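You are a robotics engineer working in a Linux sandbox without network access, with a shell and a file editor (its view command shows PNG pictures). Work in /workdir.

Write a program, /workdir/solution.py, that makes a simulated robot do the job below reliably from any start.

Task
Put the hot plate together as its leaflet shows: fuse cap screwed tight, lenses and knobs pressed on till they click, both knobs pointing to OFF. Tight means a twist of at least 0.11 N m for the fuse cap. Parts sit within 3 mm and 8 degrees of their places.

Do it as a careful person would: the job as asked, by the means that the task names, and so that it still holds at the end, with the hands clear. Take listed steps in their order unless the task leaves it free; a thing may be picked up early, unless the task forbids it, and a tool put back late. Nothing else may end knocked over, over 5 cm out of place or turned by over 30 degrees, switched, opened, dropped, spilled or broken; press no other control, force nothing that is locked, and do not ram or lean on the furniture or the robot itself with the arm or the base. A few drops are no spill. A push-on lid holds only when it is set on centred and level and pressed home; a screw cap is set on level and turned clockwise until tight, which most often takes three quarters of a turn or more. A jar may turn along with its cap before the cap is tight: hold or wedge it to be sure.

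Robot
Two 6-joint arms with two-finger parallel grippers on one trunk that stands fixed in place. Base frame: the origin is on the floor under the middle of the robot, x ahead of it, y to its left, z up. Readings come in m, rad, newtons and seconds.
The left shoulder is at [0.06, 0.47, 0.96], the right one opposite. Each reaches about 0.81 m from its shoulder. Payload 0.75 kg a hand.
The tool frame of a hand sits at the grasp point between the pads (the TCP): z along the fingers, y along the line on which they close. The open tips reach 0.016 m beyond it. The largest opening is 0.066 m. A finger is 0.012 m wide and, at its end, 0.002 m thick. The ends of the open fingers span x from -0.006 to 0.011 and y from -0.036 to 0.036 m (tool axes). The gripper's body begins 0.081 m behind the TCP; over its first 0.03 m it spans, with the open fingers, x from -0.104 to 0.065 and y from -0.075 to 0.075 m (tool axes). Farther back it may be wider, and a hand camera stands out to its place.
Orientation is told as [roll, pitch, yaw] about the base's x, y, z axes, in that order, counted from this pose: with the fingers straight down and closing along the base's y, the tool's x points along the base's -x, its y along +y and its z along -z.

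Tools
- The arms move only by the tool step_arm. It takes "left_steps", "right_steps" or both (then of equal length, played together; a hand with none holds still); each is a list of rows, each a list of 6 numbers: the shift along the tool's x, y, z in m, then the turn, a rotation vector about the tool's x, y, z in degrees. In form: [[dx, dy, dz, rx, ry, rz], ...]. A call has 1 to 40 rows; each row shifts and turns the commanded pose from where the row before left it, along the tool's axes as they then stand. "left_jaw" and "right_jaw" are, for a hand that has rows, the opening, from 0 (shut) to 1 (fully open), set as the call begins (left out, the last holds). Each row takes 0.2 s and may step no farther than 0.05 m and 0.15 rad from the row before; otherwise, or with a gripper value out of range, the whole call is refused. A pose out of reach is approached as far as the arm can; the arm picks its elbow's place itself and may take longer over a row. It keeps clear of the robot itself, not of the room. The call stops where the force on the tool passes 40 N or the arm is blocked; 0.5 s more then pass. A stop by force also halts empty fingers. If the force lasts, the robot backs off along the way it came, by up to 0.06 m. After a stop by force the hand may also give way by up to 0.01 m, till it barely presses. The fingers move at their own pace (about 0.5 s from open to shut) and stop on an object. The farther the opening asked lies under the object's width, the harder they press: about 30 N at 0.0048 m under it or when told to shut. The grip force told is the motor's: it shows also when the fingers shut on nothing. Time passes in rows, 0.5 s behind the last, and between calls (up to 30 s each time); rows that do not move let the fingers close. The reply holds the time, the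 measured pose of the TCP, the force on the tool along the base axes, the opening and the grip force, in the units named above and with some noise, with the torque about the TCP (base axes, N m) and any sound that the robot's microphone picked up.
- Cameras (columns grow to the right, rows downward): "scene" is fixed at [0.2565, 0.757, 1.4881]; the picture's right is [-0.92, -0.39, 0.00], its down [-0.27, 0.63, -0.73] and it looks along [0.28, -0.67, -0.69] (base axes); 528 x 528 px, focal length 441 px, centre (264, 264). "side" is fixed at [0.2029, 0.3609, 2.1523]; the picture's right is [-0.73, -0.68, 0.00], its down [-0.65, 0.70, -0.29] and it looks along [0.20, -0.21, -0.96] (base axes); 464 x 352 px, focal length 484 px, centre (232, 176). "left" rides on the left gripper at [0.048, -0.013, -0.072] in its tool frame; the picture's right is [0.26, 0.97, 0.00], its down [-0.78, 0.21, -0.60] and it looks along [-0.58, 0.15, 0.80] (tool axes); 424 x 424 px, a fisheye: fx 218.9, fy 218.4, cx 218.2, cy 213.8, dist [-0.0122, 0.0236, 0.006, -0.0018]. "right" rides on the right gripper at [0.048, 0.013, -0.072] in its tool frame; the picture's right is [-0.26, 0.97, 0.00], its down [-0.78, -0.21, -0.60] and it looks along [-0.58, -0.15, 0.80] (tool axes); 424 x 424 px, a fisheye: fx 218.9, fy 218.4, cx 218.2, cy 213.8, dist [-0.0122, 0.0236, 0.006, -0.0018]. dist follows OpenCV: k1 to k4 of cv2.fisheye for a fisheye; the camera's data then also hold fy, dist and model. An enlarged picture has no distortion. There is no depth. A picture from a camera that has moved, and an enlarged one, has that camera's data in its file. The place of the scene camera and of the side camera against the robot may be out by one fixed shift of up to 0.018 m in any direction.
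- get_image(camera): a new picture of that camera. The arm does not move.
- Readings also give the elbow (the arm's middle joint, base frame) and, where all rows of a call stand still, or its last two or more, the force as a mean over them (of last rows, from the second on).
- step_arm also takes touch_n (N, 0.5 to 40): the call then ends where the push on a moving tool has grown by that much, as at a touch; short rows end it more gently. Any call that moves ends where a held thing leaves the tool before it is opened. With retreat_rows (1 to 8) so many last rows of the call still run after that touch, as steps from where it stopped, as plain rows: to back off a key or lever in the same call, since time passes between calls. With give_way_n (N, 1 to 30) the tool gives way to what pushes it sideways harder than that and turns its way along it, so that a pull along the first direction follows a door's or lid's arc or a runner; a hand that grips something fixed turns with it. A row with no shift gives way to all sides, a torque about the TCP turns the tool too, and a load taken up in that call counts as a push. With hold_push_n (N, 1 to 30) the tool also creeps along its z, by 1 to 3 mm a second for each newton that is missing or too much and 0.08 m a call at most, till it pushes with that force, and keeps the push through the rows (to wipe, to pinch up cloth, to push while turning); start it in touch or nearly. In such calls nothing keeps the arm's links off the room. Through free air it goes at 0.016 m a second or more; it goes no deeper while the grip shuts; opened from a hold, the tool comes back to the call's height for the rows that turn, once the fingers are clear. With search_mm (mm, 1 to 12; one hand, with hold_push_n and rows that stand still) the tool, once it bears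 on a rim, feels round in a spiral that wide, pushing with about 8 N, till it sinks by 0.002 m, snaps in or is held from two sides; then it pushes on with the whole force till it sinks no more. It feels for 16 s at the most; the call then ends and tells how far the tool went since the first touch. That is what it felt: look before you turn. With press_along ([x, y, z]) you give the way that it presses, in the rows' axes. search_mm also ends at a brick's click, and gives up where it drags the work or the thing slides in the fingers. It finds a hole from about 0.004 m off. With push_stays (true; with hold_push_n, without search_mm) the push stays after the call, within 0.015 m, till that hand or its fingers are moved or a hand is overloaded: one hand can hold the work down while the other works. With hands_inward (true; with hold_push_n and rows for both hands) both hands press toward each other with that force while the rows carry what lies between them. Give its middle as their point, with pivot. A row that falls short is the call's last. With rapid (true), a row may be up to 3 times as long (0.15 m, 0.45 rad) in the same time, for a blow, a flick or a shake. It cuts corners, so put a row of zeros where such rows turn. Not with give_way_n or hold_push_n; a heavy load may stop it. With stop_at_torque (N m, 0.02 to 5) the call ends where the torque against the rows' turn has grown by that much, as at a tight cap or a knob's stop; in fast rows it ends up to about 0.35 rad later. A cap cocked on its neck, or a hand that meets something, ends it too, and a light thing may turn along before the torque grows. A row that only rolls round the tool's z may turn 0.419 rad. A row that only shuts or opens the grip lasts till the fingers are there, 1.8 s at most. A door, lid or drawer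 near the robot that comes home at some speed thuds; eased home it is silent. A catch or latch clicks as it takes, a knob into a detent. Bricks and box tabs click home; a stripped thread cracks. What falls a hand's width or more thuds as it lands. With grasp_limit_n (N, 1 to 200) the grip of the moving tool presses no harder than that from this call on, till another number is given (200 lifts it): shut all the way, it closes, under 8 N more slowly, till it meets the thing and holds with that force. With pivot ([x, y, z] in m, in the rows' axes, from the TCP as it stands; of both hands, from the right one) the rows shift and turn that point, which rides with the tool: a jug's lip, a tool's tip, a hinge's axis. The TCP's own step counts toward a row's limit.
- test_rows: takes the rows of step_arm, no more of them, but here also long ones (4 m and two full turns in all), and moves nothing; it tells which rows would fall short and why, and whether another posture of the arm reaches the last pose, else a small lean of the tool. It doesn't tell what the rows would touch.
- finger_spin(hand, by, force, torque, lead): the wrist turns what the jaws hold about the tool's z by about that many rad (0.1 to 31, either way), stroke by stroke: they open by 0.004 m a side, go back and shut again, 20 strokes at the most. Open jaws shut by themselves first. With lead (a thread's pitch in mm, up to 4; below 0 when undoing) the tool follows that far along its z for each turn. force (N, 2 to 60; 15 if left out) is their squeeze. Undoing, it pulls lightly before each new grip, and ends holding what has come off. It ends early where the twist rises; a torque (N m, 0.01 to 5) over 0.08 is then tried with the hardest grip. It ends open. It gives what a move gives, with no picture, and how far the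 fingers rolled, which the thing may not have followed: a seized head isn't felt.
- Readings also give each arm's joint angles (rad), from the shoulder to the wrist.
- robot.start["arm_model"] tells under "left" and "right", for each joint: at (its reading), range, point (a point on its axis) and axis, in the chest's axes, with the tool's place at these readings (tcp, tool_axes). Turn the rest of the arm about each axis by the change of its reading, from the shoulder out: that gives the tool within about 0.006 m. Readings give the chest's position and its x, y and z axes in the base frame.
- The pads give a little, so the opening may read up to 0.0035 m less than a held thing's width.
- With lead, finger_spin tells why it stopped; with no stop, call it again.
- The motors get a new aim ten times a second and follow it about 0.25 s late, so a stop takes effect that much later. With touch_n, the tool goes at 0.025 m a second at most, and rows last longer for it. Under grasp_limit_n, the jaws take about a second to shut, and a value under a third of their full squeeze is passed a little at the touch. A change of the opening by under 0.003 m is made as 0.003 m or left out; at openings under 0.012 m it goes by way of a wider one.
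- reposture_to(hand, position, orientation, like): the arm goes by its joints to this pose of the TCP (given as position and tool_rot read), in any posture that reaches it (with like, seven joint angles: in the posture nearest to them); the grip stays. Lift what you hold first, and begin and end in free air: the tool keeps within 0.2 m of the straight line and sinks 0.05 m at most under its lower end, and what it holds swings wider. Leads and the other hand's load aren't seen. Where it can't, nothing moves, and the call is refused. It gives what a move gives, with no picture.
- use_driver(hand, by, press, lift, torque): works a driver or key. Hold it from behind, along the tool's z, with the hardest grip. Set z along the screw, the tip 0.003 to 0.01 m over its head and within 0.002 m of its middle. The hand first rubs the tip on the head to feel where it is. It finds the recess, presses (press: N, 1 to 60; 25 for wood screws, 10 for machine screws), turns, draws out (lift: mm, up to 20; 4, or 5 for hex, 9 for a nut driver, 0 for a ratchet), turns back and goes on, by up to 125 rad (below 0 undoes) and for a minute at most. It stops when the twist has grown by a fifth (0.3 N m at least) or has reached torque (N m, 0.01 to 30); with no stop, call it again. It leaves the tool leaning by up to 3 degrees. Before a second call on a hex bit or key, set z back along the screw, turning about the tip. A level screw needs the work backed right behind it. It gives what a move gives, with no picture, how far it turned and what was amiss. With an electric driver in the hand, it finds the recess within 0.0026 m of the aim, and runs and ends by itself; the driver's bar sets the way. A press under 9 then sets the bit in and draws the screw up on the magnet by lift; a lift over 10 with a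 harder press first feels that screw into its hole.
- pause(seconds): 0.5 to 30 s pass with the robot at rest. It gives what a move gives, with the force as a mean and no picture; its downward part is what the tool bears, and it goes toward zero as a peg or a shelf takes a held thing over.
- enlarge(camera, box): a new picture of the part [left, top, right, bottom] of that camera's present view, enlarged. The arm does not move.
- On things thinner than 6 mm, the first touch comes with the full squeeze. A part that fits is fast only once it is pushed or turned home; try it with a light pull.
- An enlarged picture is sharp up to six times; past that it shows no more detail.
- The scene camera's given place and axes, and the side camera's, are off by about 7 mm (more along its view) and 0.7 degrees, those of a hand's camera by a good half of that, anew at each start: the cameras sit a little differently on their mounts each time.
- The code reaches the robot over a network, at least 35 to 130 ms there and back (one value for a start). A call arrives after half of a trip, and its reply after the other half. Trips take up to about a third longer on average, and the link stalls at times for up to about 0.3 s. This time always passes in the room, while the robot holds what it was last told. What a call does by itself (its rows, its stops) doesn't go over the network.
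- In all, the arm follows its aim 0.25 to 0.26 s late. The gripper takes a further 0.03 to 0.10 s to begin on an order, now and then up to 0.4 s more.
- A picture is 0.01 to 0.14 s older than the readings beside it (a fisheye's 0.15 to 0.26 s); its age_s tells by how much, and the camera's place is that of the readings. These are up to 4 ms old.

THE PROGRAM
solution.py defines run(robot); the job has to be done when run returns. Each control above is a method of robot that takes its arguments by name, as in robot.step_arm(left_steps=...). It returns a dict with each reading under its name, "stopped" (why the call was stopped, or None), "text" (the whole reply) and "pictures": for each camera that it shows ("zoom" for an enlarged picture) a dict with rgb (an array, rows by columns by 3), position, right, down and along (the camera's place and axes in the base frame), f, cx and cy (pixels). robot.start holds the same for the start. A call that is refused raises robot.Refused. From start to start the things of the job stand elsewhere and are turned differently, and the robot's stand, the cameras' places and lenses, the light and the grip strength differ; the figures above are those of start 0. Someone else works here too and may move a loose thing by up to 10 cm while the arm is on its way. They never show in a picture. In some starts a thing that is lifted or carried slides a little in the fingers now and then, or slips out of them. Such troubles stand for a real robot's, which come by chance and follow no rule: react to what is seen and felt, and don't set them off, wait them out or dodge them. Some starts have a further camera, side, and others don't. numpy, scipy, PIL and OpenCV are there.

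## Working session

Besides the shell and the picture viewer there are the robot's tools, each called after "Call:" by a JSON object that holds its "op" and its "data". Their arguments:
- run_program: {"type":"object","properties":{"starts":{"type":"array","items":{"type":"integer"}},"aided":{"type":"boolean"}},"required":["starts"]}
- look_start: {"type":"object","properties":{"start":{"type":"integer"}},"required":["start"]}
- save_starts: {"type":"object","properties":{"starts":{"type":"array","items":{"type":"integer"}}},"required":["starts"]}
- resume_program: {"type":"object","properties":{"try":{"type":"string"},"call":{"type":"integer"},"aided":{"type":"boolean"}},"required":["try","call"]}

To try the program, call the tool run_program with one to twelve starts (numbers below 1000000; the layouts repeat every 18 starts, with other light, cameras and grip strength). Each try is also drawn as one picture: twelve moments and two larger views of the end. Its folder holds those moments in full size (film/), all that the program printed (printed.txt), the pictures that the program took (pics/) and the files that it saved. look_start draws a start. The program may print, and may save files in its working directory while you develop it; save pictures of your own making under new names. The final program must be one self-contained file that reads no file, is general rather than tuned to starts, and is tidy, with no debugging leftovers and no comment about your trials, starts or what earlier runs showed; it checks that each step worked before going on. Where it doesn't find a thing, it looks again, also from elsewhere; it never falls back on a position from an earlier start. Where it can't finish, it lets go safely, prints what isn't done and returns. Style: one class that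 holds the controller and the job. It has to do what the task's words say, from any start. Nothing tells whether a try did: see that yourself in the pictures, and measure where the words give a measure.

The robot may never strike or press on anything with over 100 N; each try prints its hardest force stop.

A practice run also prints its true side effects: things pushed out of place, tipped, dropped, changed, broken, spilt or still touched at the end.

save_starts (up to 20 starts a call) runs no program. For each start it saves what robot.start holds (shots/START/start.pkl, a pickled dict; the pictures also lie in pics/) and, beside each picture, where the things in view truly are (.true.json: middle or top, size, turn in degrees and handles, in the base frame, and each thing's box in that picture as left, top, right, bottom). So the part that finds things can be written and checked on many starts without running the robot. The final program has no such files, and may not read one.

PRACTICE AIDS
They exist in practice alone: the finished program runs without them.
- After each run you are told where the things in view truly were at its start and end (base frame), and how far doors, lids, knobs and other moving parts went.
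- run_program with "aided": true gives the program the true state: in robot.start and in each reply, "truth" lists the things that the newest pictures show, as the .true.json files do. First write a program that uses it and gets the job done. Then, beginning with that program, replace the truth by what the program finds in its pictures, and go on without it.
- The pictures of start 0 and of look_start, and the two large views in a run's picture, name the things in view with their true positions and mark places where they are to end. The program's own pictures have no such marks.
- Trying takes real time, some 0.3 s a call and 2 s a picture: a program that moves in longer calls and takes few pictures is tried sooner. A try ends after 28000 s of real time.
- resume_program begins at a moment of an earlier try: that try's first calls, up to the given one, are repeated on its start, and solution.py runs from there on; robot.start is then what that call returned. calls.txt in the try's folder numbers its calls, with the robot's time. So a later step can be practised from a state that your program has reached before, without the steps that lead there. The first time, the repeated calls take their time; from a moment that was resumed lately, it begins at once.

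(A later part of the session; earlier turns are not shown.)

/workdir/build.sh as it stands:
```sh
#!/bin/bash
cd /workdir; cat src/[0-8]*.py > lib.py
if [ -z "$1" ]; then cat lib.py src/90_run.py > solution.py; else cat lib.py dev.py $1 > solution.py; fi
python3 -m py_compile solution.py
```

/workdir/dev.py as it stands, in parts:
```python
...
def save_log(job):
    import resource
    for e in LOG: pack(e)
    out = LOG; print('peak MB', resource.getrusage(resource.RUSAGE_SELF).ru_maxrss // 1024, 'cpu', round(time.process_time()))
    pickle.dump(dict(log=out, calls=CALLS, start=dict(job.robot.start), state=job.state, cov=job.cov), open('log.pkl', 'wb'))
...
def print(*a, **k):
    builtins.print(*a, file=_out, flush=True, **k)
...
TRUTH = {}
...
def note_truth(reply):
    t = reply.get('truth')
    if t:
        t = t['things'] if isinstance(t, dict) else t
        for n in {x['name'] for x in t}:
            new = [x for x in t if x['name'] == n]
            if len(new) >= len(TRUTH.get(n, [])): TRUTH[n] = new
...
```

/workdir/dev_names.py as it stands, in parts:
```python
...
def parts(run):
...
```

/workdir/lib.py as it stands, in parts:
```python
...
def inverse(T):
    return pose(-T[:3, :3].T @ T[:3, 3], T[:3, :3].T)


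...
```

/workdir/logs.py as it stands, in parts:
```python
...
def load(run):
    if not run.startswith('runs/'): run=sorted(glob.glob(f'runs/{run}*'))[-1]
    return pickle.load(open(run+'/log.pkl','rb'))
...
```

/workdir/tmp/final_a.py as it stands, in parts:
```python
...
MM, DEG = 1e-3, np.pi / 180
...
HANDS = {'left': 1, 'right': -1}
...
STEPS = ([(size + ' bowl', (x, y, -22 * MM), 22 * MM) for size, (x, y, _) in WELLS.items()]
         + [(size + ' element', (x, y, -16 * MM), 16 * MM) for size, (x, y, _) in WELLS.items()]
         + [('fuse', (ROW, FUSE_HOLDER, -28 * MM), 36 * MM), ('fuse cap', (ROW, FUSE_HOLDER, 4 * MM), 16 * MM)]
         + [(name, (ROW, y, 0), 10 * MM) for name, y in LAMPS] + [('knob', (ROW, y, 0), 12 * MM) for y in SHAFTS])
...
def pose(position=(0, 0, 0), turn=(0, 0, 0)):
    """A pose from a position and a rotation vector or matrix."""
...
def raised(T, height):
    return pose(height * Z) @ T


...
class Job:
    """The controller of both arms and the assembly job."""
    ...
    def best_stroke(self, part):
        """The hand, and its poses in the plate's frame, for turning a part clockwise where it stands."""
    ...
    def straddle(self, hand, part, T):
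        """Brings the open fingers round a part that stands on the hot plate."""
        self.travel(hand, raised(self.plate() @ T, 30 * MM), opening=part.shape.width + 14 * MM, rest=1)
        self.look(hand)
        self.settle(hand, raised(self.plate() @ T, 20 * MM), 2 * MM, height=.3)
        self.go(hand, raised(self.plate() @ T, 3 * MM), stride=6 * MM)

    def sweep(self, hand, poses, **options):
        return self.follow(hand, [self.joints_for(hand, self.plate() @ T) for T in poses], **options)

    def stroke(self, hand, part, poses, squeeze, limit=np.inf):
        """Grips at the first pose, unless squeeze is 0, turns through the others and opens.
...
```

Call:
{"op": "run_program", "data": {"starts": [124,126,127,128,137,140,143,31415,271828,500003,777777,999983]}}

```text
start 124: the program ran to its end; ended at 806 s after 626 calls; force stops 0; side effects: none; picture: runs/032_start124/film.png
truly, at the start (base frame, m): large chrome bowl middle [0.36, 0.317, 0.768], turned -178.0 degrees; large heating element middle [0.558, 0.32, 0.77], turned -90.0 degrees; small chrome bowl middle [0.352, -0.302, 0.768], turned 87.0 degrees; small heating element middle [0.558, -0.31, 0.77], turned -90.0 degrees; cartridge fuse middle [0.327, 0.025, 0.776], turned -90.0 degrees; control knob middle [0.299, 0.198, 0.763], turned -51.0 degrees; control knob middle [0.299, -0.188, 0.763], turned 170.0 degrees; red lamp lens middle [0.301, 0.064, 0.76], turned -76.0 degrees; red lamp lens middle [0.337, 0.053, 0.76], turned 110.0 degrees; green lamp lens middle [0.276, 0.017, 0.748], turned 14.0 degrees; fuse cap middle [0.327, -0.045, 0.764], turned -90.0 degrees; hot plate middle [0.512, 0.005, 0.788], turned -90.0 degrees; hot plate parts board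 middle [0.475, 0.005, 0.755], turned -90.0 degrees
truly, at the end (base frame, m): large chrome bowl middle [0.523, 0.101, 0.806], turned 145.0 degrees; large heating element middle [0.539, 0.103, 0.814], turned -90.0 degrees; small chrome bowl middle [0.522, -0.099, 0.806], turned 127.0 degrees; small heating element middle [0.538, -0.099, 0.814], turned -90.0 degrees; control knob middle [0.41, 0.102, 0.823], turned -89.0 degrees; control knob middle [0.41, -0.098, 0.823], turned -90.0 degrees; red lamp lens middle [0.41, 0.166, 0.82], turned -51.0 degrees; red lamp lens middle [0.41, -0.162, 0.82], turned 131.0 degrees; green lamp lens middle [0.41, -0.03, 0.82], turned 53.0 degrees; fuse cap middle [0.41, 0.028, 0.824], turned 154.0 degrees; folded teal t-shirt middle [0.485, 0.535, 0.771], turned -89.0 degrees; bamboo tray middle [0.45, -0.57, 0.755], turned -90.0 degrees; folded teal t-shirt middle [0.495, 0.539, 0.75], turned -91.0 degrees; scouring salt tub middle [0.655, -0.45, 0.773], turned -90.0 degrees; palm brush middle [0.655, -0.52, 0.771], turned -90.0 degrees; pan wax tin middle [0.655, -0.595, 0.758], turned -90.0 degrees
The hot plate is put together.

start 126: the program ran to its end; ended at 851 s after 624 calls; force stops 0; side effects: none; picture: runs/032_start126/film.png
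truly, at the start (base frame, m): large chrome bowl middle [0.48, 0.37, 0.768], turned -90.0 degrees; large heating element middle [0.658, 0.37, 0.77], turned -90.0 degrees; small chrome bowl middle [0.441, -0.292, 0.768], turned 57.0 degrees; small heating element middle [0.658, -0.26, 0.77], turned -90.0 degrees; cartridge fuse middle [0.427, 0.075, 0.776], turned -90.0 degrees; control knob middle [0.429, 0.25, 0.763], turned -65.0 degrees; control knob middle [0.412, -0.111, 0.763], turned -98.0 degrees; red lamp lens middle [0.415, 0.184, 0.76], turned -25.0 degrees; red lamp lens middle [0.386, 0.057, 0.748], turned 20.0 degrees; green lamp lens middle [0.448, -0.038, 0.76], turned 92.0 degrees; fuse cap middle [0.441, -0.167, 0.764], turned 58.0 degrees; hot plate middle [0.612, 0.055, 0.788], turned -90.0 degrees; hot plate parts board middle [0.575, 0.055, 0.755], turned -90.0 degrees
truly, at the end (base frame, m): large chrome bowl middle [0.623, 0.152, 0.806], turned -159.0 degrees; large heating element middle [0.639, 0.152, 0.814], turned -90.0 degrees; small chrome bowl middle [0.623, -0.05, 0.806], turned -84.0 degrees; small heating element middle [0.639, -0.049, 0.814], turned -90.0 degrees; control knob middle [0.511, 0.151, 0.823], turned -89.0 degrees; control knob middle [0.51, -0.049, 0.823], turned -89.0 degrees; red lamp lens middle [0.511, 0.215, 0.82], turned -15.0 degrees; red lamp lens middle [0.51, -0.113, 0.82], turned 56.0 degrees; green lamp lens middle [0.511, 0.019, 0.82], turned 112.0 degrees; fuse cap middle [0.511, 0.077, 0.825], turned -21.0 degrees; bamboo tray middle [0.55, -0.52, 0.755], turned -90.0 degrees; folded teal t-shirt middle [0.585, 0.585, 0.771], turned -89.0 degrees; folded teal t-shirt middle [0.595, 0.589, 0.75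], turned -91.0 degrees
green lens: it lies otherwise than was thought
The hot plate is put together.

start 127: the program ran to its end; ended at 965 s after 733 calls; force stops 0; side effects: none; picture: runs/032_start127/film.png
truly, at the start (base frame, m): large chrome bowl middle [0.38, 0.32, 0.768], turned -90.0 degrees; large heating element middle [0.558, 0.32, 0.77], turned -90.0 degrees; small chrome bowl middle [0.354, -0.351, 0.768], turned 162.0 degrees; small heating element middle [0.551, -0.302, 0.77], turned 178.0 degrees; cartridge fuse middle [0.327, 0.025, 0.776], turned -90.0 degrees; control knob middle [0.284, 0.205, 0.759], turned 26.0 degrees; control knob middle [0.331, -0.227, 0.763], turned -146.0 degrees; red lamp lens middle [0.339, -0.088, 0.76], turned 131.0 degrees; red lamp lens middle [0.344, -0.004, 0.76], turned -115.0 degrees; green lamp lens middle [0.285, -0.09, 0.748], turned 101.0 degrees; fuse cap middle [0.313, 0.09, 0.764], turned 52.0 degrees; hot plate middle [0.512, 0.005, 0.788], turned -90.0 degrees; hot plate parts board middle [0.475, 0.005, 0.755], turned -90.0 degrees
truly, at the end (base frame, m): large chrome bowl middle [0.523, 0.102, 0.806], turned -129.0 degrees; large heating element middle [0.539, 0.103, 0.814], turned -91.0 degrees; small chrome bowl middle [0.522, -0.1, 0.806], turned -147.0 degrees; small heating element middle [0.54, -0.099, 0.814], turned -89.0 degrees; control knob middle [0.411, 0.101, 0.823], turned -92.0 degrees; control knob middle [0.41, -0.099, 0.823], turned -92.0 degrees; red lamp lens middle [0.41, -0.163, 0.82], turned 162.0 degrees; red lamp lens middle [0.411, 0.165, 0.82], turned -155.0 degrees; green lamp lens middle [0.411, -0.031, 0.82], turned 159.0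 degrees; fuse cap middle [0.411, 0.027, 0.824], turned -25.0 degrees; folded teal t-shirt middle [0.485, 0.535, 0.771], turned -89.0 degrees; bamboo tray middle [0.45, -0.57, 0.755], turned -90.0 degrees; folded teal t-shirt middle [0.495, 0.539, 0.75], turned -91.0 degrees; scouring salt tub middle [0.655, -0.45, 0.773], turned -90.0 degrees; palm brush middle [0.655, -0.52, 0.771], turned -90.0 degrees; pan wax tin middle [0.655, -0.595, 0.758], turned -90.0 degrees
The hot plate is put together.

start 128: the program ran to its end; ended at 849 s after 630 calls; force stops 0; side effects: none; picture: runs/032_start128/film.png
truly, at the start (base frame, m): large chrome bowl middle [0.48, 0.27, 0.768], turned -90.0 degrees; large heating element middle [0.658, 0.27, 0.77], turned -90.0 degrees; small chrome bowl middle [0.48, -0.36, 0.768], turned -90.0 degrees; small heating element middle [0.658, -0.36, 0.77], turned -90.0 degrees; cartridge fuse middle [0.427, -0.025, 0.776], turned -90.0 degrees; control knob middle [0.429, 0.15, 0.763], turned -65.0 degrees; control knob middle [0.602, -0.452, 0.763], turned 18.0 degrees; red lamp lens middle [0.417, 0.019, 0.76], turned 162.0 degrees; red lamp lens middle [0.438, -0.142, 0.76], turned 179.0 degrees; green lamp lens middle [0.385, -0.029, 0.748], turned -139.0 degrees; fuse cap middle [0.42, 0.099, 0.764], turned 4.0 degrees; hot plate middle [0.612, -0.045, 0.788], turned -90.0 degrees; hot plate parts board middle [0.575, -0.045, 0.755], turned -90.0 degrees
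truly, at the end (base frame, m): large chrome bowl middle [0.622, 0.051, 0.806], turned -20.0 degrees; large heating element middle [0.64, 0.051, 0.814], turned -90.0 degrees; small chrome bowl middle [0.623, -0.149, 0.806], turned -121.0 degrees; small heating element middle [0.64, -0.149, 0.814], turned -89.0 degrees; control knob middle [0.511, 0.051, 0.823], turned -90.0 degrees; control knob middle [0.511, -0.149, 0.823], turned -90.0 degrees; red lamp lens middle [0.511, 0.115, 0.82], turned 173.0 degrees; red lamp lens middle [0.511, -0.213, 0.82], turned 59.0 degrees; green lamp lens middle [0.511, -0.081, 0.82], turned -98.0 degrees; fuse cap middle [0.511, -0.023, 0.824], turned -95.0 degrees; folded teal t-shirt middle [0.585, 0.486, 0.771], turned -89.0 degrees; folded teal t-shirt middle [0.595, 0.49, 0.75], turned -91.0 degrees; bamboo tray middle [0.55, -0.62, 0.755], turned -90.0 degrees
large bowl: it lies otherwise than was thought
small element: the hand does not get to its place
red lens: it lies otherwise than was thought
The hot plate is put together.

start 137: the program ran to its end; ended at 790 s after 563 calls; force stops 0; side effects: none; picture: runs/032_start137/film.png
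truly, at the start (base frame, m): large chrome bowl middle [0.38, 0.32, 0.768], turned -90.0 degrees; large heating element middle [0.558, 0.32, 0.77], turned -90.0 degrees; small chrome bowl middle [0.358, -0.327, 0.768], turned -126.0 degrees; small heating element middle [0.595, -0.323, 0.769], turned -174.0 degrees; cartridge fuse middle [0.327, 0.025, 0.776], turned -90.0 degrees; control knob middle [0.307, 0.136, 0.763], turned 93.0 degrees; control knob middle [0.286, -0.194, 0.759], turned -109.0 degrees; red lamp lens middle [0.298, 0.022, 0.76], turned 146.0 degrees; red lamp lens middle [0.352, -0.006, 0.76], turned 132.0 degrees; green lamp lens middle [0.34, -0.049, 0.76], turned 123.0 degrees; fuse cap middle [0.298, -0.061, 0.764], turned 112.0 degrees; hot plate middle [0.512, 0.005, 0.788], turned -90.0 degrees; hot plate parts board middle [0.475, 0.005, 0.755], turned -90.0 degrees
truly, at the end (base frame, m): large chrome bowl middle [0.523, 0.101, 0.806], turned -130.0 degrees; large heating element middle [0.541, 0.101, 0.814], turned -90.0 degrees; small chrome bowl middle [0.523, -0.098, 0.806], turned -87.0 degrees; small heating element middle [0.54, -0.098, 0.814], turned -90.0 degrees; control knob middle [0.411, 0.101, 0.823], turned -89.0 degrees; control knob middle [0.411, -0.099, 0.823], turned -90.0 degrees; red lamp lens middle [0.411, 0.165, 0.82], turned 131.0 degrees; red lamp lens middle [0.411, -0.163, 0.82], turned 173.0 degrees; green lamp lens middle [0.411, -0.031, 0.82], turned 163.0 degrees; fuse cap middle [0.411, 0.027, 0.824], turned 42.0 degrees; folded teal t-shirt middle [0.485, 0.536, 0.771], turned -89.0 degrees; bamboo tray middle [0.45, -0.57, 0.755], turned -90.0 degrees; folded teal t-shirt middle [0.495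, 0.54, 0.75], turned -91.0 degrees; scouring salt tub middle [0.655, -0.45, 0.773], turned -90.0 degrees; palm brush middle [0.655, -0.52, 0.771], turned -90.0 degrees; pan wax tin middle [0.655, -0.595, 0.758], turned -90.0 degrees
red lens: it lies otherwise than was thought
The hot plate is put together.

start 140: the program ran to its end; ended at 885 s after 637 calls; force stops 0; side effects: none; picture: runs/032_start140/film.png
truly, at the start (base frame, m): large chrome bowl middle [0.43, 0.32, 0.768], turned -90.0 degrees; large heating element middle [0.608, 0.32, 0.77], turned -90.0 degrees; small chrome bowl middle [0.425, -0.33, 0.768], turned -179.0 degrees; small heating element middle [0.62, -0.295, 0.77], turned -177.0 degrees; cartridge fuse middle [0.377, 0.025, 0.776], turned -90.0 degrees; control knob middle [0.391, 0.2, 0.763], turned -11.0 degrees; control knob middle [0.363, -0.214, 0.763], turned 4.0 degrees; red lamp lens middle [0.389, -0.006, 0.76], turned -151.0 degrees; red lamp lens middle [0.324, -0.117, 0.748], turned -28.0 degrees; green lamp lens middle [0.328, -0.325, 0.748], turned 162.0 degrees; fuse cap middle [0.396, -0.151, 0.764], turned -105.0 degrees; hot plate middle [0.562, 0.005, 0.788], turned -90.0 degrees; hot plate parts board middle [0.525, 0.005, 0.755], turned -90.0 degrees; bamboo tray middle [0.5, -0.57, 0.755], turned -90.0 degrees; scouring salt tub middle [0.705, -0.45, 0.773], turned -90.0 degrees
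truly, at the end (base frame, m): large chrome bowl middle [0.571, 0.101, 0.806], turned -51.0 degrees; large heating element middle [0.589, 0.101, 0.814], turned -90.0 degrees; small chrome bowl middle [0.571, -0.098, 0.806], turned -119.0 degrees; small heating element middle [0.588, -0.098, 0.814], turned -90.0 degrees; control knob middle [0.46, 0.102, 0.823], turned -87.0 degrees; control knob middle [0.459, -0.098, 0.823], turned -92.0 degrees; red lamp lens middle [0.461, 0.166, 0.82], turned -173.0 degrees; red lamp lens middle [0.458, -0.162, 0.82], turned -81.0 degrees; green lamp lens middle [0.459, -0.03, 0.82], turned -158.0 degrees; fuse cap middle [0.46, 0.028, 0.824], turned -180.0 degrees; folded teal t-shirt middle [0.535, 0.535, 0.771], turned -89.0 degrees; bamboo tray middle [0.5, -0.57, 0.755], turned -90.0 degrees; folded teal t-shirt middle [0.545, 0.539, 0.75], turned -91.0 degrees; scouring salt tub middle [0.705, -0.45, 0.773], turned -90.0 degrees
fuse cap: it lies otherwise than was thought
The hot plate is put together.

start 143: the program ran to its end; ended at 794 s after 596 calls; force stops 0; side effects: none; picture: runs/032_start143/film.png
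truly, at the start (base frame, m): large chrome bowl middle [0.38, 0.27, 0.768], turned -90.0 degrees; large heating element middle [0.558, 0.27, 0.77], turned -90.0 degrees; small chrome bowl middle [0.38, -0.36, 0.768], turned -90.0 degrees; small heating element middle [0.55, -0.375, 0.77], turned 117.0 degrees; cartridge fuse middle [0.327, -0.025, 0.776], turned -90.0 degrees; control knob middle [0.329, 0.15, 0.763], turned -65.0 degrees; control knob middle [0.311, -0.245, 0.763], turned 127.0 degrees; red lamp lens middle [0.286, -0.014, 0.748], turned 0.0 degrees; red lamp lens middle [0.3, 0.019, 0.76], turned 167.0 degrees; green lamp lens middle [0.297, -0.05, 0.76], turned 57.0 degrees; fuse cap middle [0.302, -0.189, 0.764], turned 76.0 degrees; hot plate middle [0.512, -0.045, 0.788], turned -90.0 degrees; hot plate parts board middle [0.475, -0.045, 0.755], turned -90.0 degrees
truly, at the end (base frame, m): large chrome bowl middle [0.522, 0.051, 0.806], turned -60.0 degrees; large heating element middle [0.54, 0.051, 0.814], turned -90.0 degrees; small chrome bowl middle [0.523, -0.15, 0.806], turned -79.0 degrees; small heating element middle [0.539, -0.151, 0.814], turned -89.0 degrees; control knob middle [0.41, 0.05, 0.823], turned -89.0 degrees; control knob middle [0.411, -0.15, 0.823], turned -91.0 degrees; red lamp lens middle [0.411, -0.214, 0.82], turned -46.0 degrees; red lamp lens middle [0.41, 0.114, 0.82], turned 177.0 degrees; green lamp lens middle [0.411, -0.082, 0.82], turned 36.0 degrees; fuse cap middle [0.41, -0.024, 0.825], turned 55.0 degrees; folded teal t-shirt middle [0.485, 0.485, 0.771], turned -89.0 degrees; folded teal t-shirt middle [0.495, 0.489, 0.75], turned -91.0 degrees; bamboo tray middle [0.45, -0.62, 0.755],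 turned -90.0 degrees; scouring salt tub middle [0.655, -0.5, 0.773], turned -90.0 degrees; palm brush middle [0.655, -0.57, 0.771], turned -90.0 degrees
The hot plate is put together.

start 31415: the program ran to its end; ended at 783 s after 592 calls; force stops 0; side effects: none; picture: runs/032_start31415/film.png
truly, at the start (base frame, m): large chrome bowl middle [0.38, 0.32, 0.768], turned -90.0 degrees; large heating element middle [0.558, 0.32, 0.77], turned -90.0 degrees; small chrome bowl middle [0.361, -0.317, 0.768], turned -167.0 degrees; small heating element middle [0.558, -0.31, 0.77], turned -90.0 degrees; cartridge fuse middle [0.327, 0.025, 0.776], turned -90.0 degrees; control knob middle [0.31, 0.207, 0.763], turned -173.0 degrees; control knob middle [0.304, -0.118, 0.763], turned -39.0 degrees; red lamp lens middle [0.296, -0.002, 0.76], turned 154.0 degrees; red lamp lens middle [0.347, 0.09, 0.76], turned 64.0 degrees; green lamp lens middle [0.488, -0.387, 0.76], turned -88.0 degrees; fuse cap middle [0.327, -0.045, 0.764], turned -90.0 degrees; hot plate middle [0.512, 0.005, 0.788], turned -90.0 degrees; hot plate parts board middle [0.475, 0.005, 0.755], turned -90.0 degrees
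truly, at the end (base frame, m): large chrome bowl middle [0.523, 0.101, 0.806], turned -81.0 degrees; large heating element middle [0.539, 0.102, 0.814], turned -90.0 degrees; small chrome bowl middle [0.523, -0.099, 0.806], turned -177.0 degrees; small heating element middle [0.54, -0.099, 0.814], turned -89.0 degrees; control knob middle [0.411, 0.101, 0.823], turned -92.0 degrees; control knob middle [0.411, -0.099, 0.823], turned -90.0 degrees; red lamp lens middle [0.411, -0.163, 0.82], turned 134.0 degrees; red lamp lens middle [0.411, 0.165, 0.82], turned 23.0 degrees; green lamp lens middle [0.411, -0.031, 0.82], turned -48.0 degrees; fuse cap middle [0.411, 0.027, 0.824], turned 161.0 degrees; folded teal t-shirt middle [0.485, 0.536, 0.771], turned -89.0 degrees; bamboo tray middle [0.45, -0.57, 0.755], turned -90.0 degrees; folded teal t-shirt middle [0.495, 0.54, 0.75], turned -91.0 degrees; scouring salt tub middle [0.655, -0.45, 0.773], turned -90.0 degrees; palm brush middle [0.655, -0.52, 0.771], turned -90.0 degrees; pan wax tin middle [0.655, -0.595, 0.758], turned -90.0 degrees
fuse cap: it lies otherwise than was thought
The hot plate is put together.

start 271828: the program ran to its end; ended at 772 s after 566 calls; force stops 0; side effects: none; picture: runs/032_start271828/film.png
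truly, at the start (base frame, m): large chrome bowl middle [0.38, 0.32, 0.768], turned -90.0 degrees; large heating element middle [0.558, 0.32, 0.77], turned -90.0 degrees; small chrome bowl middle [0.38, -0.31, 0.768], turned -90.0 degrees; small heating element middle [0.558, -0.31, 0.77], turned -90.0 degrees; cartridge fuse middle [0.327, 0.025, 0.776], turned -90.0 degrees; control knob middle [0.284, 0.2, 0.758], turned -90.0 degrees; control knob middle [0.309, -0.206, 0.763], turned 102.0 degrees; red lamp lens middle [0.299, 0.08, 0.76], turned -104.0 degrees; red lamp lens middle [0.338, 0.212, 0.76], turned -107.0 degrees; green lamp lens middle [0.314, -0.106, 0.76], turned -85.0 degrees; fuse cap middle [0.315, -0.054, 0.764], turned 167.0 degrees; hot plate middle [0.512, 0.005, 0.788], turned -90.0 degrees; hot plate parts board middle [0.475, 0.005, 0.755], turned -90.0 degrees
truly, at the end (base frame, m): large chrome bowl middle [0.523, 0.101, 0.806], turned -130.0 degrees; large heating element middle [0.541, 0.101, 0.814], turned -90.0 degrees; small chrome bowl middle [0.524, -0.098, 0.806], turned -120.0 degrees; small heating element middle [0.541, -0.098, 0.814], turned -90.0 degrees; control knob middle [0.411, 0.101, 0.823], turned -90.0 degrees; control knob middle [0.411, -0.099, 0.823], turned -89.0 degrees; red lamp lens middle [0.411, -0.163, 0.82], turned -135.0 degrees; red lamp lens middle [0.411, 0.165, 0.82], turned -107.0 degrees; green lamp lens middle [0.411, -0.031, 0.82], turned -87.0 degrees; fuse cap middle [0.411, 0.027, 0.824], turned 88.0 degrees; folded teal t-shirt middle [0.485, 0.535, 0.771], turned -89.0 degrees; bamboo tray middle [0.45, -0.57, 0.755], turned -90.0 degrees; folded teal t-shirt middle [0.495, 0.539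, 0.75], turned -91.0 degrees; scouring salt tub middle [0.655, -0.45, 0.773], turned -90.0 degrees; palm brush middle [0.655, -0.52, 0.771], turned -90.0 degrees; pan wax tin middle [0.655, -0.595, 0.758], turned -90.0 degrees
The hot plate is put together.

start 500003: the program ran to its end; ended at 921 s after 663 calls; force stops 0; side effects: none; picture: runs/032_start500003/film.png
truly, at the start (base frame, m): large chrome bowl middle [0.38, 0.27, 0.768], turned -90.0 degrees; large heating element middle [0.558, 0.27, 0.77], turned -90.0 degrees; small chrome bowl middle [0.38, -0.36, 0.768], turned -90.0 degrees; small heating element middle [0.55, -0.375, 0.77], turned 117.0 degrees; cartridge fuse middle [0.327, -0.025, 0.776], turned -90.0 degrees; control knob middle [0.329, 0.15, 0.763], turned -65.0 degrees; control knob middle [0.311, -0.245, 0.763], turned 127.0 degrees; red lamp lens middle [0.286, -0.014, 0.748], turned 0.0 degrees; red lamp lens middle [0.3, 0.019, 0.76], turned 167.0 degrees; green lamp lens middle [0.297, -0.05, 0.76], turned 57.0 degrees; fuse cap middle [0.302, -0.189, 0.764], turned 76.0 degrees; hot plate middle [0.512, -0.045, 0.788], turned -90.0 degrees; hot plate parts board middle [0.475, -0.045, 0.755], turned -90.0 degrees; scouring salt tub middle [0.655, -0.5, 0.773], turned -90.0 degrees; bamboo tray middle [0.45, -0.62, 0.755], turned -90.0 degrees; palm brush middle [0.655, -0.57, 0.771], turned -90.0 degrees
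truly, at the end (base frame, m): large chrome bowl middle [0.522, 0.051, 0.806], turned -60.0 degrees; large heating element middle [0.539, 0.051, 0.814], turned -90.0 degrees; small chrome bowl middle [0.522, -0.15, 0.806], turned -90.0 degrees; small heating element middle [0.54, -0.15, 0.814], turned -90.0 degrees; control knob middle [0.41, 0.05, 0.823], turned -88.0 degrees; control knob middle [0.411, -0.15, 0.823], turned -91.0 degrees; red lamp lens middle [0.411, -0.214, 0.82], turned -51.0 degrees; red lamp lens middle [0.41, 0.114, 0.82], turned -174.0 degrees; green lamp lens middle [0.411, -0.082, 0.82], turned 37.0 degrees; fuse cap middle [0.41, -0.024, 0.825], turned 61.0 degrees; folded teal t-shirt middle [0.485, 0.485, 0.771], turned -89.0 degrees; folded teal t-shirt middle [0.495, 0.489, 0.75], turned -91.0 degrees; bamboo tray middle [0.45, -0.62, 0.755], turned -90.0 degrees; scouring salt tub middle [0.655, -0.5, 0.773], turned -90.0 degrees; palm brush middle [0.655, -0.57, 0.771], turned -90.0 degrees
The hot plate is put together.

start 777777: the program ran to its end; ended at 801 s after 592 calls; force stops 0; side effects: none; picture: runs/032_start777777/film.png
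truly, at the start (base frame, m): large chrome bowl middle [0.43, 0.27, 0.768], turned -90.0 degrees; large heating element middle [0.608, 0.27, 0.77], turned -90.0 degrees; small chrome bowl middle [0.409, -0.361, 0.768], turned -165.0 degrees; small heating element middle [0.608, -0.37, 0.77], turned 17.0 degrees; cartridge fuse middle [0.377, -0.025, 0.776], turned -90.0 degrees; control knob middle [0.379, 0.15, 0.763], turned -65.0 degrees; control knob middle [0.379, -0.24, 0.763], turned -130.0 degrees; red lamp lens middle [0.368, -0.187, 0.76], turned -164.0 degrees; red lamp lens middle [0.356, 0.066, 0.76], turned 29.0 degrees; green lamp lens middle [0.335, -0.151, 0.748], turned 24.0 degrees; fuse cap middle [0.368, -0.07, 0.764], turned -40.0 degrees; hot plate middle [0.562, -0.045, 0.788], turned -90.0 degrees; hot plate parts board middle [0.525, -0.045, 0.755], turned -90.0 degrees
truly, at the end (base frame, m): large chrome bowl middle [0.573, 0.05, 0.806], turned -64.0 degrees; large heating element middle [0.59, 0.051, 0.814], turned -89.0 degrees; small chrome bowl middle [0.573, -0.149, 0.806], turned -124.0 degrees; small heating element middle [0.59, -0.149, 0.814], turned -90.0 degrees; control knob middle [0.461, 0.051, 0.823], turned -90.0 degrees; control knob middle [0.461, -0.149, 0.823], turned -92.0 degrees; red lamp lens middle [0.461, -0.213, 0.82], turned -175.0 degrees; red lamp lens middle [0.461, 0.115, 0.82], turned 39.0 degrees; green lamp lens middle [0.461, -0.081, 0.82], turned 74.0 degrees; fuse cap middle [0.461, -0.023, 0.824], turned -138.0 degrees; folded teal t-shirt middle [0.535, 0.485, 0.771], turned -89.0 degrees; folded teal t-shirt middle [0.545, 0.489, 0.75], turned -91.0 degrees; bamboo tray middle [0.5, -0.62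, 0.755], turned -90.0 degrees
The hot plate is put together.

start 999983: the program ran to its end; ended at 825 s after 562 calls; force stops 0; side effects: none; picture: runs/032_start999983/film.png
truly, at the start (base frame, m): large chrome bowl middle [0.38, 0.32, 0.768], turned -90.0 degrees; large heating element middle [0.558, 0.32, 0.77], turned -90.0 degrees; small chrome bowl middle [0.358, -0.327, 0.768], turned -126.0 degrees; small heating element middle [0.595, -0.323, 0.769], turned -174.0 degrees; cartridge fuse middle [0.327, 0.025, 0.776], turned -90.0 degrees; control knob middle [0.307, 0.136, 0.763], turned 93.0 degrees; control knob middle [0.286, -0.194, 0.759], turned -109.0 degrees; red lamp lens middle [0.298, 0.022, 0.76], turned 146.0 degrees; red lamp lens middle [0.352, -0.006, 0.76], turned 132.0 degrees; green lamp lens middle [0.34, -0.049, 0.76], turned 123.0 degrees; fuse cap middle [0.298, -0.061, 0.764], turned 112.0 degrees; hot plate middle [0.512, 0.005, 0.788], turned -90.0 degrees; hot plate parts board middle [0.475, 0.005, 0.755], turned -90.0 degrees
truly, at the end (base frame, m): large chrome bowl middle [0.523, 0.101, 0.806], turned -130.0 degrees; large heating element middle [0.539, 0.101, 0.814], turned -90.0 degrees; small chrome bowl middle [0.524, -0.1, 0.806], turned -158.0 degrees; small heating element middle [0.54, -0.1, 0.814], turned -89.0 degrees; control knob middle [0.411, 0.101, 0.823], turned -90.0 degrees; control knob middle [0.411, -0.099, 0.823], turned -89.0 degrees; red lamp lens middle [0.411, 0.165, 0.82], turned 126.0 degrees; red lamp lens middle [0.411, -0.163, 0.82], turned 174.0 degrees; green lamp lens middle [0.411, -0.031, 0.82], turned 161.0 degrees; fuse cap middle [0.411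, 0.027, 0.825], turned 131.0 degrees; folded teal t-shirt middle [0.485, 0.536, 0.771], turned -89.0 degrees; bamboo tray middle [0.45, -0.57, 0.755], turned -90.0 degrees; folded teal t-shirt middle [0.495, 0.54, 0.75], turned -91.0 degrees; scouring salt tub middle [0.655, -0.45, 0.773], turned -90.0 degrees; palm brush middle [0.655, -0.52, 0.771], turned -90.0 degrees; pan wax tin middle [0.655, -0.595, 0.758], turned -90.0 degrees
small element: it slipped out of the fingers
The hot plate is put together.
```

```bash
cd /workdir; cat > t40.py <<'E'
from logs import *
import sys,glob,re
for run in sorted(glob.glob('runs/02[578]_*')):
    try: d=load(run)
    except Exception: continue
    ys=[]
    for e in d['log']:
        if e['tag'] in('fuse cap','red lens') and e.get('truth'):
            t=e['truth']; t=t['things'] if isinstance(t,dict) else t
            for x in t:
                if x['name']=='fuse cap' and .805<x['foot_top_z'][0]<.85:
                    s=(x['yaw'],round((x['foot_top_z'][0]-.812)*1e3,1),x['tilt'])
                    if not ys or ys[-1]!=s: ys.append(s)
                    last=x
    if ys: print(run[5:],' '.join('%.0f/%.1f/%.0f'%s for s in ys))
print(last)
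E
python3 t40.py; for r in 030_start108 030_start119 031_start125 031_start116; do grep -A8 "===== fuse cap" runs/$r/out.txt | cut -c1-100; done
```

```text
025_start50 -75/35.0/1 -75/25.0/3 -74/4.0/0 164/4.0/0 42/3.0/0 -79/2.0/0 162/2.0/0 49/1.0/0 -71/0.0/0 -75/0.0/0
025_start53 83/29.0/2 83/4.0/0 -39/4.0/0 -159/3.0/0 81/2.0/0 -39/2.0/0 -160/1.0/0 81/0.0/0
025_start56 -48/23.0/0 -49/4.0/0 -139/4.0/0 130/3.0/0 51/3.0/0 -37/2.0/0 -128/2.0/0 148/1.0/0 59/1.0/0 -33/0.0/0 -122/0.0/0 -138/0.0/0
025_start57 79/25.0/0 76/4.0/0 -37/4.0/0 -147/3.0/0 107/3.0/0 -4/2.0/0 -98/1.0/0 154/1.0/0 45/0.0/0 44/0.0/0
025_start65 71/27.0/0 71/4.0/0 -49/4.0/0 -169/3.0/0 71/2.0/0 -50/2.0/0 -170/1.0/0 70/0.0/0 -18/0.0/0
027_start30 -119/21.0/3 -125/4.0/0 113/4.0/0 -8/3.0/0 -129/2.0/0 110/2.0/0 -10/1.0/0 -130/0.0/0 147/0.0/0
027_start46 177/36.0/0 177/23.0/0 175/4.0/0 55/4.0/0 -66/3.0/0 -179/2.0/0 64/2.0/0 -52/1.0/0 -171/0.0/0 159/0.0/0
027_start53 80/35.0/1 81/25.0/3 81/4.0/0 -40/4.0/0 -160/3.0/0 81/2.0/0 -39/2.0/0 -159/1.0/0 81/0.0/0 -22/0.0/0
027_start58 19/37.0/1 19/24.0/0 19/4.0/0 -102/4.0/0 134/3.0/0 13/2.0/0 -107/2.0/0 132/1.0/0 12/0.0/0 -71/0.0/0
028_start72 -12/26.0/1 -12/4.0/0 -131/4.0/0 109/3.0/0 -10/2.0/0 -130/2.0/0 110/1.0/0 -10/0.0/0 -102/0.0/0
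028_start74 -35/26.0/0 -36/29.0/1 23/-2.0/26 25/-3.0/27 22/4.0/0 -69/4.0/0 -152/3.0/0 118/3.0/0 27/2.0/0 -62/2.0/0 -152/1.0/0 117/1.0/0 32/0.0/0 -59/0.0/0 -60/0.0/0
028_start75 79/33.0/1 78/24.0/0 67/4.0/0 -41/4.0/0 -153/3.0/0 97/3.0/0 -12/2.0/0 -126/1.0/0 128/1.0/0 17/0.0/0 -37/0.0/0
028_start77 -103/33.0/0 -103/26.0/0 -108/4.0/0 132/4.0/0 10/3.0/0 -109/2.0/0 129/2.0/0 10/1.0/0 -110/0.0/0 163/0.0/0
028_start79 -81/26.0/0 -82/-2.0/26 -78/24.0/3 -79/4.0/0 161/4.0/0 41/3.0/0 -78/2.0/0 162/2.0/0 42/1.0/0 -76/0.0/0 -169/0.0/0
028_start83 131/30.0/1 131/4.0/0 10/4.0/0 -109/3.0/0 161/2.0/0 40/2.0/0 -80/1.0/0 160/0.0/0 42/0.0/0
028_start87 -40/21.0/2 -40/4.0/0 -160/4.0/0 80/3.0/0 -40/2.0/0 -159/2.0/0 82/1.0/0 -38/0.0/0 -128/0.0/0
{'name': 'fuse cap', 'centre': [0.46, -0.024, 0.824], 'size': [0.027, 0.027, 0.025], 'yaw': -128.0, 'tilt': 0, 'foot_top_z': [0.812, 0.837]}
===== fuse cap t 476 call 177
  hop right cost 5.8 final tilt 40 > 40
    best #75 fuse cap True s0.84 m2.04 [-170. -222.  -60.] tilt 0 0.1 0.1 0.2
  taken #76 s0.70 25.6 29.8
  grip #78 s0.94 -0.4 -0.2 -0.7 0.1 -0.2 0.0
  grip #80 s0.92 -0.1 -0.2 0.0 0.0 0.0 -0.0
  lowered -0.0 -0.1 2.7 F 2.4
  seat #82 s0.63 -0.4 -0.3 0.4 0.0 -0.0 -69.8 []
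 |0N -0 |22N -0 -5 1 2 |22N 2 -8 -8 4 |22N 3 -2 -7 3 |22N 2 -0 -7 7 |22N 0 -2 -2 5 |22N -2 -5 -2 5 |
===== fuse cap t 436 call 187
  hop left cost 0.3 final tilt 10 > 10
    best #74 fuse cap True s0.69 m2.33 [-213.  -66.  -60.] tilt 0 -3.0 6.5 0.0
    slow settle 6 call 197
  taken #75 s0.69 25.2 27.3
  grip #77 s0.84 0.1 0.1 -0.4 0.0 -0.1 -0.1
  grip #79 s0.88 -0.0 -0.0 0.0 0.1 -0.0 0.0
  lowered -0.1 0.2 1.3 F 2.2
  seat #81 s0.68 0.9 0.4 0.8 -0.2 0.1 20.2 []
===== fuse cap t 426 call 192
  hop right cost 0.2 final tilt 5 > 5
    best #81 fuse cap True s0.69 m2.30 [-209. -144.  -60.] tilt 0 0.7 -1.1 0.0
  taken #82 s0.75 25.4 33.3
  grip #84 s0.92 0.8 0.5 1.1 0.1 -0.2 0.0
  grip #86 s0.87 1.1 -0.4 0.7 0.0 0.1 -0.0
  lowered 1.8 -0.6 0.1 F 10.5
  seat #88 s0.69 0.8 -0.0 -0.2 0.1 -0.2 -0.3 []
 |0N -4 |22N -1 1 0 12 |22N -2 -2 2 2    slow settle 9 call 246
===== fuse cap t 402 call 174
  hop right cost 0.1 final tilt 5 > 5
    best #70 fuse cap True s0.75 m2.34 [-185.  -79.  -60.] tilt 0 -2.8 6.2 0.0
  taken #71 s0.84 25.7 33.4
  grip #73 s0.90 0.9 0.3 0.1 0.1 0.1 0.1
  grip #75 s0.82 0.1 -0.2 -0.1 0.1 0.0 0.0
  lowered 0.5 1.3 4.1 F 6.4
  grip #77 s0.89 0.1 -0.4 -1.0 -0.2 0.2 -0.1
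  lowered 0.6 0.4 2.7 F 1.0
```

```bash
cd /workdir
cat exp_common.py | head -40; grep -l resume *.py; head -5 runs/025_start53/calls.txt | cut -c1-200; python3 - <<'E'
from logs import *
for run in ('025_start53','025_start50','027_start46','025_start57'):
    d=load(run); L=[(k,e) for k,e in enumerate(d['log']) if e['tag']=='fuse cap']
    print(run,[(k,e['hand'][0],round(e['clock'],1)) for k,e in L[-4:]])
    k=max(k for k,e in enumerate(d['log']) if e['tag']=='fuse' and 'fits' in e); f=d['log'][k]['fits'][-1]; T=inverse(f['plate'])@f['T']; print('  fuse',(T[:3,3]*1e3).round(1),T[:3,2])
E
grep "TRUE fuse " runs/02[578]*/out.txt | grep -v "fuse cap" | cut -c6-110
```

```text
SEATS=[(s+' bowl',pose([x,y,-.022]),.022) for s,(x,y,r) in WELLS.items()]+[(s+' element',pose([x,y,-.016]),.016) for s,(x,y,r) in WELLS.items()]+[('fuse',pose([ROW,FUSE_HOLDER,-.028]),.036),('fuse cap',pose([ROW,FUSE_HOLDER,.004]),.016)]+[(n,pose([ROW,y,0]),.010) for n,y in LAMPS]+[('knob',pose([ROW,y,0]),.012) for y in SHAFTS]
def trace(j):
    op=Job.play
    def play(self,hand,aims,*a,**k):
        r=op(self,hand,aims,*a,**k); arm=self.arms[hand]; R=self.reading
        if getattr(self,'watch',None) is not None:
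            g=gap(self.place_of(arm.held) if arm.held else self.tool(hand), self.plate()@self.watch)
            print('    ',mm(g),'w',round(self.opening(hand)*1e3,1),'F',R[hand+'_contact_force'],'M',R[hand+'_torque'],R['stopped'] or '',R.get('heard',''))
        return r
    Job.play=play
1 3.8 s step_arm
2 6.2 s step_arm
3 6.3 s get_image
4 8.8 s step_arm
5 8.9 s get_image
025_start53 [(94, 'r', 579.8), (95, 'r', 597.7), (96, 'r', 605.5), (97, 'r', 605.5)]
  fuse [-100.1   22.3  -28.2] [-0.006  0.006  1.   ]
025_start50 [(87, 'l', 562.5), (88, 'l', 584.6), (89, 'l', 593.1), (90, 'l', 593.1)]
  fuse [-100.3   22.8  -28.7] [0.004 0.003 1.   ]
027_start46 [(93, 'l', 699.5), (94, 'l', 710.4), (95, 'l', 720.3), (96, 'l', 720.3)]
  fuse [-99.9  22.1 -27.9] [-0.002  0.007  1.   ]
025_start57 [(87, 'l', 580.9), (88, 'l', 593.4), (89, 'l', 602.0), (90, 'l', 602.0)]
  fuse [-100.3   22.6  -28.5] [-0.     0.001  1.   ]
025_start50/out.txt:   TRUE fuse [-100.8   23.    -4. ] foot -28.0 top 20.0 yaw -3.0 tilt 0 {}
025_start53/out.txt:   TRUE fuse [-100.8   23.    -4. ] foot -28.0 top 20.0 yaw -11.0 tilt 0 {}
025_start56/out.txt:   TRUE fuse [-98.8  23.   -4. ] foot -28.0 top 20.0 yaw 2.0 tilt 0 {}
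025_start57/out.txt:   TRUE fuse [-100.8   22.    -4. ] foot -28.0 top 20.0 yaw -1.0 tilt 0 {}
025_start65/out.txt:   TRUE fuse [-98.8  23.   -4. ] foot -28.0 top 20.0 yaw 9.0 tilt 0 {}
027_start30/out.txt:   TRUE fuse [-99.8  21.   -4. ] foot -28.0 top 20.0 yaw -11.0 tilt 0 {}
027_start46/out.txt:   TRUE fuse [-99.8  23.   -4. ] foot -28.0 top 20.0 yaw 11.0 tilt 0 {}
027_start53/out.txt:   TRUE fuse [-99.8  22.   -4. ] foot -28.0 top 20.0 yaw -8.0 tilt 0 {}
027_start58/out.txt:   TRUE fuse [-98.8  22.   -4. ] foot -28.0 top 20.0 yaw 10.0 tilt 0 {}
028_start72/out.txt:   TRUE fuse [-99.8  23.   -4. ] foot -28.0 top 20.0 yaw 9.0 tilt 0 {}
028_start74/out.txt:   TRUE fuse [-100.8   22.    -4. ] foot -28.0 top 20.0 yaw 2.0 tilt 0 {}
028_start75/out.txt:   TRUE fuse [-99.8  23.   -4. ] foot -28.0 top 20.0 yaw -3.0 tilt 0 {}
028_start77/out.txt:   TRUE fuse [-98.8  22.   -4. ] foot -28.0 top 20.0 yaw 10.0 tilt 0 {}
028_start79/out.txt:   TRUE fuse [-98.8  21.   -4. ] foot -28.0 top 20.0 yaw 8.0 tilt 0 {}
028_start83/out.txt:   TRUE fuse [-99.8  22.   -4. ] foot -28.0 top 20.0 yaw 15.0 tilt 0 {}
028_start86/out.txt:   TRUE fuse [-99.8  22.   -4. ] foot -28.0 top 20.0 yaw -1.0 tilt 0 {}
028_start87/out.txt:   TRUE fuse [-99.8  22.   -4. ] foot -28.0 top 20.0 yaw 2.0 tilt 0 {}
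```

```bash
cd /workdir; grep "TRUE fuse cap" runs/02[578]*/out.txt | cut -c6-90 | tr -s ' '; for r in 025_start53 025_start50 027_start46 025_start57; do grep -E " (605|593|720|602)\.[0-9] s" runs/$r/calls.txt | tr '\n' ';'; echo; done
cat > mkres.py <<'E'
# mkres.py run picture-index body.py -> solution.py that resumes with the Job as logged at that picture
import sys,pickle,base64,zlib,subprocess
from logs import *
d=load(sys.argv[1]); e=d['log'][int(sys.argv[2])]
c=[c for c in d['calls'] if c['reply']['clock']<=e['clock']][-1]
start={k:v for k,v in d['start'].items() if k!='truth'}
start['pictures']={h:{**start['pictures'][h],'rgb':0*start['pictures'][h]['rgb']} for h in HANDS}
def plain(o):
    if isinstance(o,np.ndarray): return o.tolist() if o.ndim<3 else list(o.shape)
    if isinstance(o,dict): return {k:plain(v) for k,v in o.items()}
    if isinstance(o,(list,tuple)): return [plain(v) for v in o]
    return o.item() if isinstance(o,np.generic) else o
S=plain(dict(start=start,state=e['state'],cov=e['cov'],parts=e['parts'],hand=e['hand'],reply=c['reply'],arms={h:c[h] for h in HANDS}))
src='SAVED=%r\n'%S+'''
class Proxy:
    def __init__(s,r): s.r=r; s.start=SAVED['start']
    def __getattr__(s,n): return getattr(s.r,n)
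def run(robot):
    for p in SAVED['start']['pictures'].values(): p['rgb']=np.zeros(p['rgb'],np.uint8)
    j=Job(Proxy(robot)); j.state,j.cov=np.array(SAVED['state']),np.array(SAVED['cov']); j.located=j.surveyed=True; j.reading=SAVED['reply']; j.doubt[2,2]=0
    for h,a in j.arms.items():
        a.aim,a.q=map(np.array,SAVED['arms'][h]); a.parked=h!=SAVED['hand']; j.doubt[a.offsets]=j.doubt[a.sag]=j.doubt[a.seat]=0; j.doubt[a.local]*=16
    for p,(n,T,m,dn) in zip(j.parts,SAVED['parts']): p.T,p.merit,p.done=np.array(T),m,dn
    try: body(j)
    except Exception: print(traceback.format_exc()); builtins.print('CRASH', traceback.format_exc()[-300:])
    finally: save_log(j)
'''+open(sys.argv[3]).read()
open('tmp/res.py','w').write(src); subprocess.run(['./build.sh','tmp/res.py']); print('clock',e['clock'])
E
cat > e15.py <<'E'
def cap(j,tag):
    note_truth(j.robot.get_image(camera='scene')); x=TRUTH['fuse cap'][0]; f=TRUTH.get('cartridge fuse',[{}])[0]
    builtins.print(tag,'yaw',x['yaw'],x['centre'],x['foot_top_z'],'tilt',x['tilt'],j.sounds)
def body(j):
    part=j.parts[5]; seat=pose(STEPS[5][1]); cap(j,'begin')
    part.T=raised(seat,-3*MM); hand,poses=j.best_stroke(part); j.straddle(hand,part,poses[0])
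    for k in range(3):
        t=j.stroke(hand,part,poses[:7],200); cap(j,f'hard {np.round(t,2)}'); j.sweep(hand,poses[:6][::-1])
    for k in range(3):
        j.sweep(hand,poses[:7]); t=j.stroke(hand,part,poses[:7][::-1],200); cap(j,f'undo {np.round(t,2)}')
        t=j.stroke(hand,part,poses,200); cap(j,f'redo {np.round(t,2)}'); j.sweep(hand,poses[::-1])
E
python3 mkres.py 025_start53 96 e15.py
```

```text
025_start50/out.txt: TRUE fuse cap [-99.8 22. 13. ] foot 0.0 top 25.0 yaw 15.0 t
025_start53/out.txt: TRUE fuse cap [-98.8 21. 13. ] foot 0.0 top 25.0 yaw 171.0 
025_start56/out.txt: TRUE fuse cap [-99.8 22. 12. ] foot 0.0 top 25.0 yaw -48.0 
025_start57/out.txt: TRUE fuse cap [-99.8 23. 13. ] foot 0.0 top 25.0 yaw 134.0 
025_start65/out.txt: TRUE fuse cap [-99.8 22. 12. ] foot 0.0 top 25.0 yaw 72.0 t
027_start30/out.txt: TRUE fuse cap [-99.8 22. 12. ] foot 0.0 top 25.0 yaw 237.0 
027_start46/out.txt: TRUE fuse cap [-99.8 22. 13. ] foot 0.0 top 25.0 yaw 249.0 
027_start53/out.txt: TRUE fuse cap [-99.8 21. 12. ] foot 0.0 top 25.0 yaw 68.0 t
027_start58/out.txt: TRUE fuse cap [-98.8 22. 12. ] foot 0.0 top 25.0 yaw 19.0 t
028_start72/out.txt: TRUE fuse cap [-99.8 23. 12. ] foot 0.0 top 25.0 yaw -12.0 
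028_start74/out.txt: TRUE fuse cap [-99.8 22. 12. ] foot 0.0 top 25.0 yaw 30.0 t
028_start75/out.txt: TRUE fuse cap [-99.8 23. 12. ] foot 0.0 top 25.0 yaw 53.0 t
028_start77/out.txt: TRUE fuse cap [-99.8 22. 12. ] foot 0.0 top 25.0 yaw 253.0 
028_start79/out.txt: TRUE fuse cap [-99.8 22. 12. ] foot 0.0 top 25.0 yaw -79.0 
028_start83/out.txt: TRUE fuse cap [-99.8 22. 12. ] foot 0.0 top 25.0 yaw 132.0 
028_start86/out.txt: TRUE fuse cap [-99.8 22. 13. ] foot 0.0 top 25.0 yaw 16.0 t
028_start87/out.txt: TRUE fuse cap [-99.8 22. 12. ] foot 0.0 top 25.0 yaw -38.0 
372 602.9 s step_arm;374 605.5 s step_arm;375 605.6 s get_image;376 605.7 s enlarge;377 605.9 s get_image;
375 593.1 s step_arm;376 593.2 s get_image;377 593.3 s enlarge;378 593.4 s get_image;388 602.2 s step_arm;478 720.5 s step_arm;
342 593.4 s step_arm;346 605.0 s step_arm;347 605.1 s get_image;416 720.3 s step_arm;417 720.4 s get_image;418 720.5 s enlarge;419 720.7 s get_image;
412 593.4 s step_arm;413 593.5 s get_image;419 602.0 s step_arm;420 602.1 s get_image;421 602.3 s enlarge;422 602.4 s get_image;423 605.0 s step_arm;424 605.1 s get_image;425 605.2 s enlarge;543 720.3 s step_arm;
clock 605.5
```

Call:
{"op": "resume_program", "data": {"try": "025_start53", "call": 374, "aided": true}}

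```text
start 53: the program ran to its end; ended at 745 s after 106 calls; force stops 0; side effects: none; picture: runs/033_start53/film.png
truly, at the start (base frame, m): large chrome bowl middle [0.38, 0.27, 0.768], turned -90.0 degrees; large heating element middle [0.558, 0.27, 0.77], turned -90.0 degrees; small chrome bowl middle [0.38, -0.36, 0.768], turned -90.0 degrees; small heating element middle [0.55, -0.375, 0.77], turned 117.0 degrees; cartridge fuse middle [0.327, -0.025, 0.776], turned -90.0 degrees; control knob middle [0.329, 0.15, 0.763], turned -65.0 degrees; control knob middle [0.311, -0.245, 0.763], turned 127.0 degrees; red lamp lens middle [0.286, -0.014, 0.748], turned 0.0 degrees; red lamp lens middle [0.3, 0.019, 0.76], turned 167.0 degrees; green lamp lens middle [0.297, -0.05, 0.76], turned 57.0 degrees; fuse cap middle [0.302, -0.189, 0.764], turned 76.0 degrees; hot plate middle [0.512, -0.045, 0.788], turned -90.0 degrees; hot plate parts board middle [0.475, -0.045, 0.755], turned -90.0 degrees
truly, at the end (base frame, m): large chrome bowl middle [0.523, 0.051, 0.806], turned -60.0 degrees; large heating element middle [0.539, 0.051, 0.814], turned -89.0 degrees; small chrome bowl middle [0.524, -0.15, 0.806], turned -80.0 degrees; small heating element middle [0.54, -0.148, 0.814], turned -90.0 degrees; cartridge fuse middle [0.409, -0.023, 0.808], turned -100.0 degrees; control knob middle [0.329, 0.15, 0.763], turned -65.0 degrees; control knob middle [0.311, -0.245, 0.763], turned 127.0 degrees; red lamp lens middle [0.286, -0.014, 0.748], turned 0.0 degrees; red lamp lens middle [0.3, 0.019, 0.76], turned 167.0 degrees; green lamp lens middle [0.297, -0.05, 0.76], turned 57.0 degrees; fuse cap middle [0.41, -0.024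, 0.825], turned 82.0 degrees; hot plate middle [0.511, -0.045, 0.788], turned -90.0 degrees; hot plate parts board middle [0.475, -0.045, 0.755], turned -90.0 degrees; folded teal t-shirt middle [0.485, 0.485, 0.771], turned -89.0 degrees; folded teal t-shirt middle [0.495, 0.489, 0.75], turned -91.0 degrees; yellow towel middle [0.767, -0.221, 0.766], its own corners [[0.714, -0.111, 0.778], [0.736, -0.174, 0.745], [0.72, -0.301, 0.768], [0.876, -0.196, 0.778]], 22% lying open
begin yaw 81.0 [0.411, -0.024, 0.825] [0.812, 0.837] tilt 0 []
hard [0.32 0.47] yaw 81.0 [0.41, -0.024, 0.825] [0.812, 0.837] tilt 0 []
hard [0.28 0.45] yaw 81.0 [0.41, -0.024, 0.825] [0.812, 0.837] tilt 0 []
hard [0.32 0.43] yaw 81.0 [0.41, -0.024, 0.825] [0.812, 0.837] tilt 0 []
undo [-0.03 -0.  ] yaw 141.0 [0.41, -0.024, 0.825] [0.813, 0.838] tilt 0 []
redo [-0.03  0.19  0.41  0.55] yaw 83.0 [0.41, -0.024, 0.825] [0.812, 0.837] tilt 0 []
undo [ 0.01 -0.06] yaw 142.0 [0.41, -0.024, 0.825] [0.813, 0.838] tilt 0 []
redo [-0.03 -0.04  0.44  0.51] yaw 82.0 [0.41, -0.024, 0.825] [0.812, 0.837] tilt 0 []
undo [-0.   -0.05] yaw 141.0 [0.41, -0.024, 0.825] [0.813, 0.838] tilt 0 []
redo [-0.01  0.25  0.49  0.54] yaw 82.0 [0.41, -0.024, 0.825] [0.812, 0.837] tilt 0 []
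```

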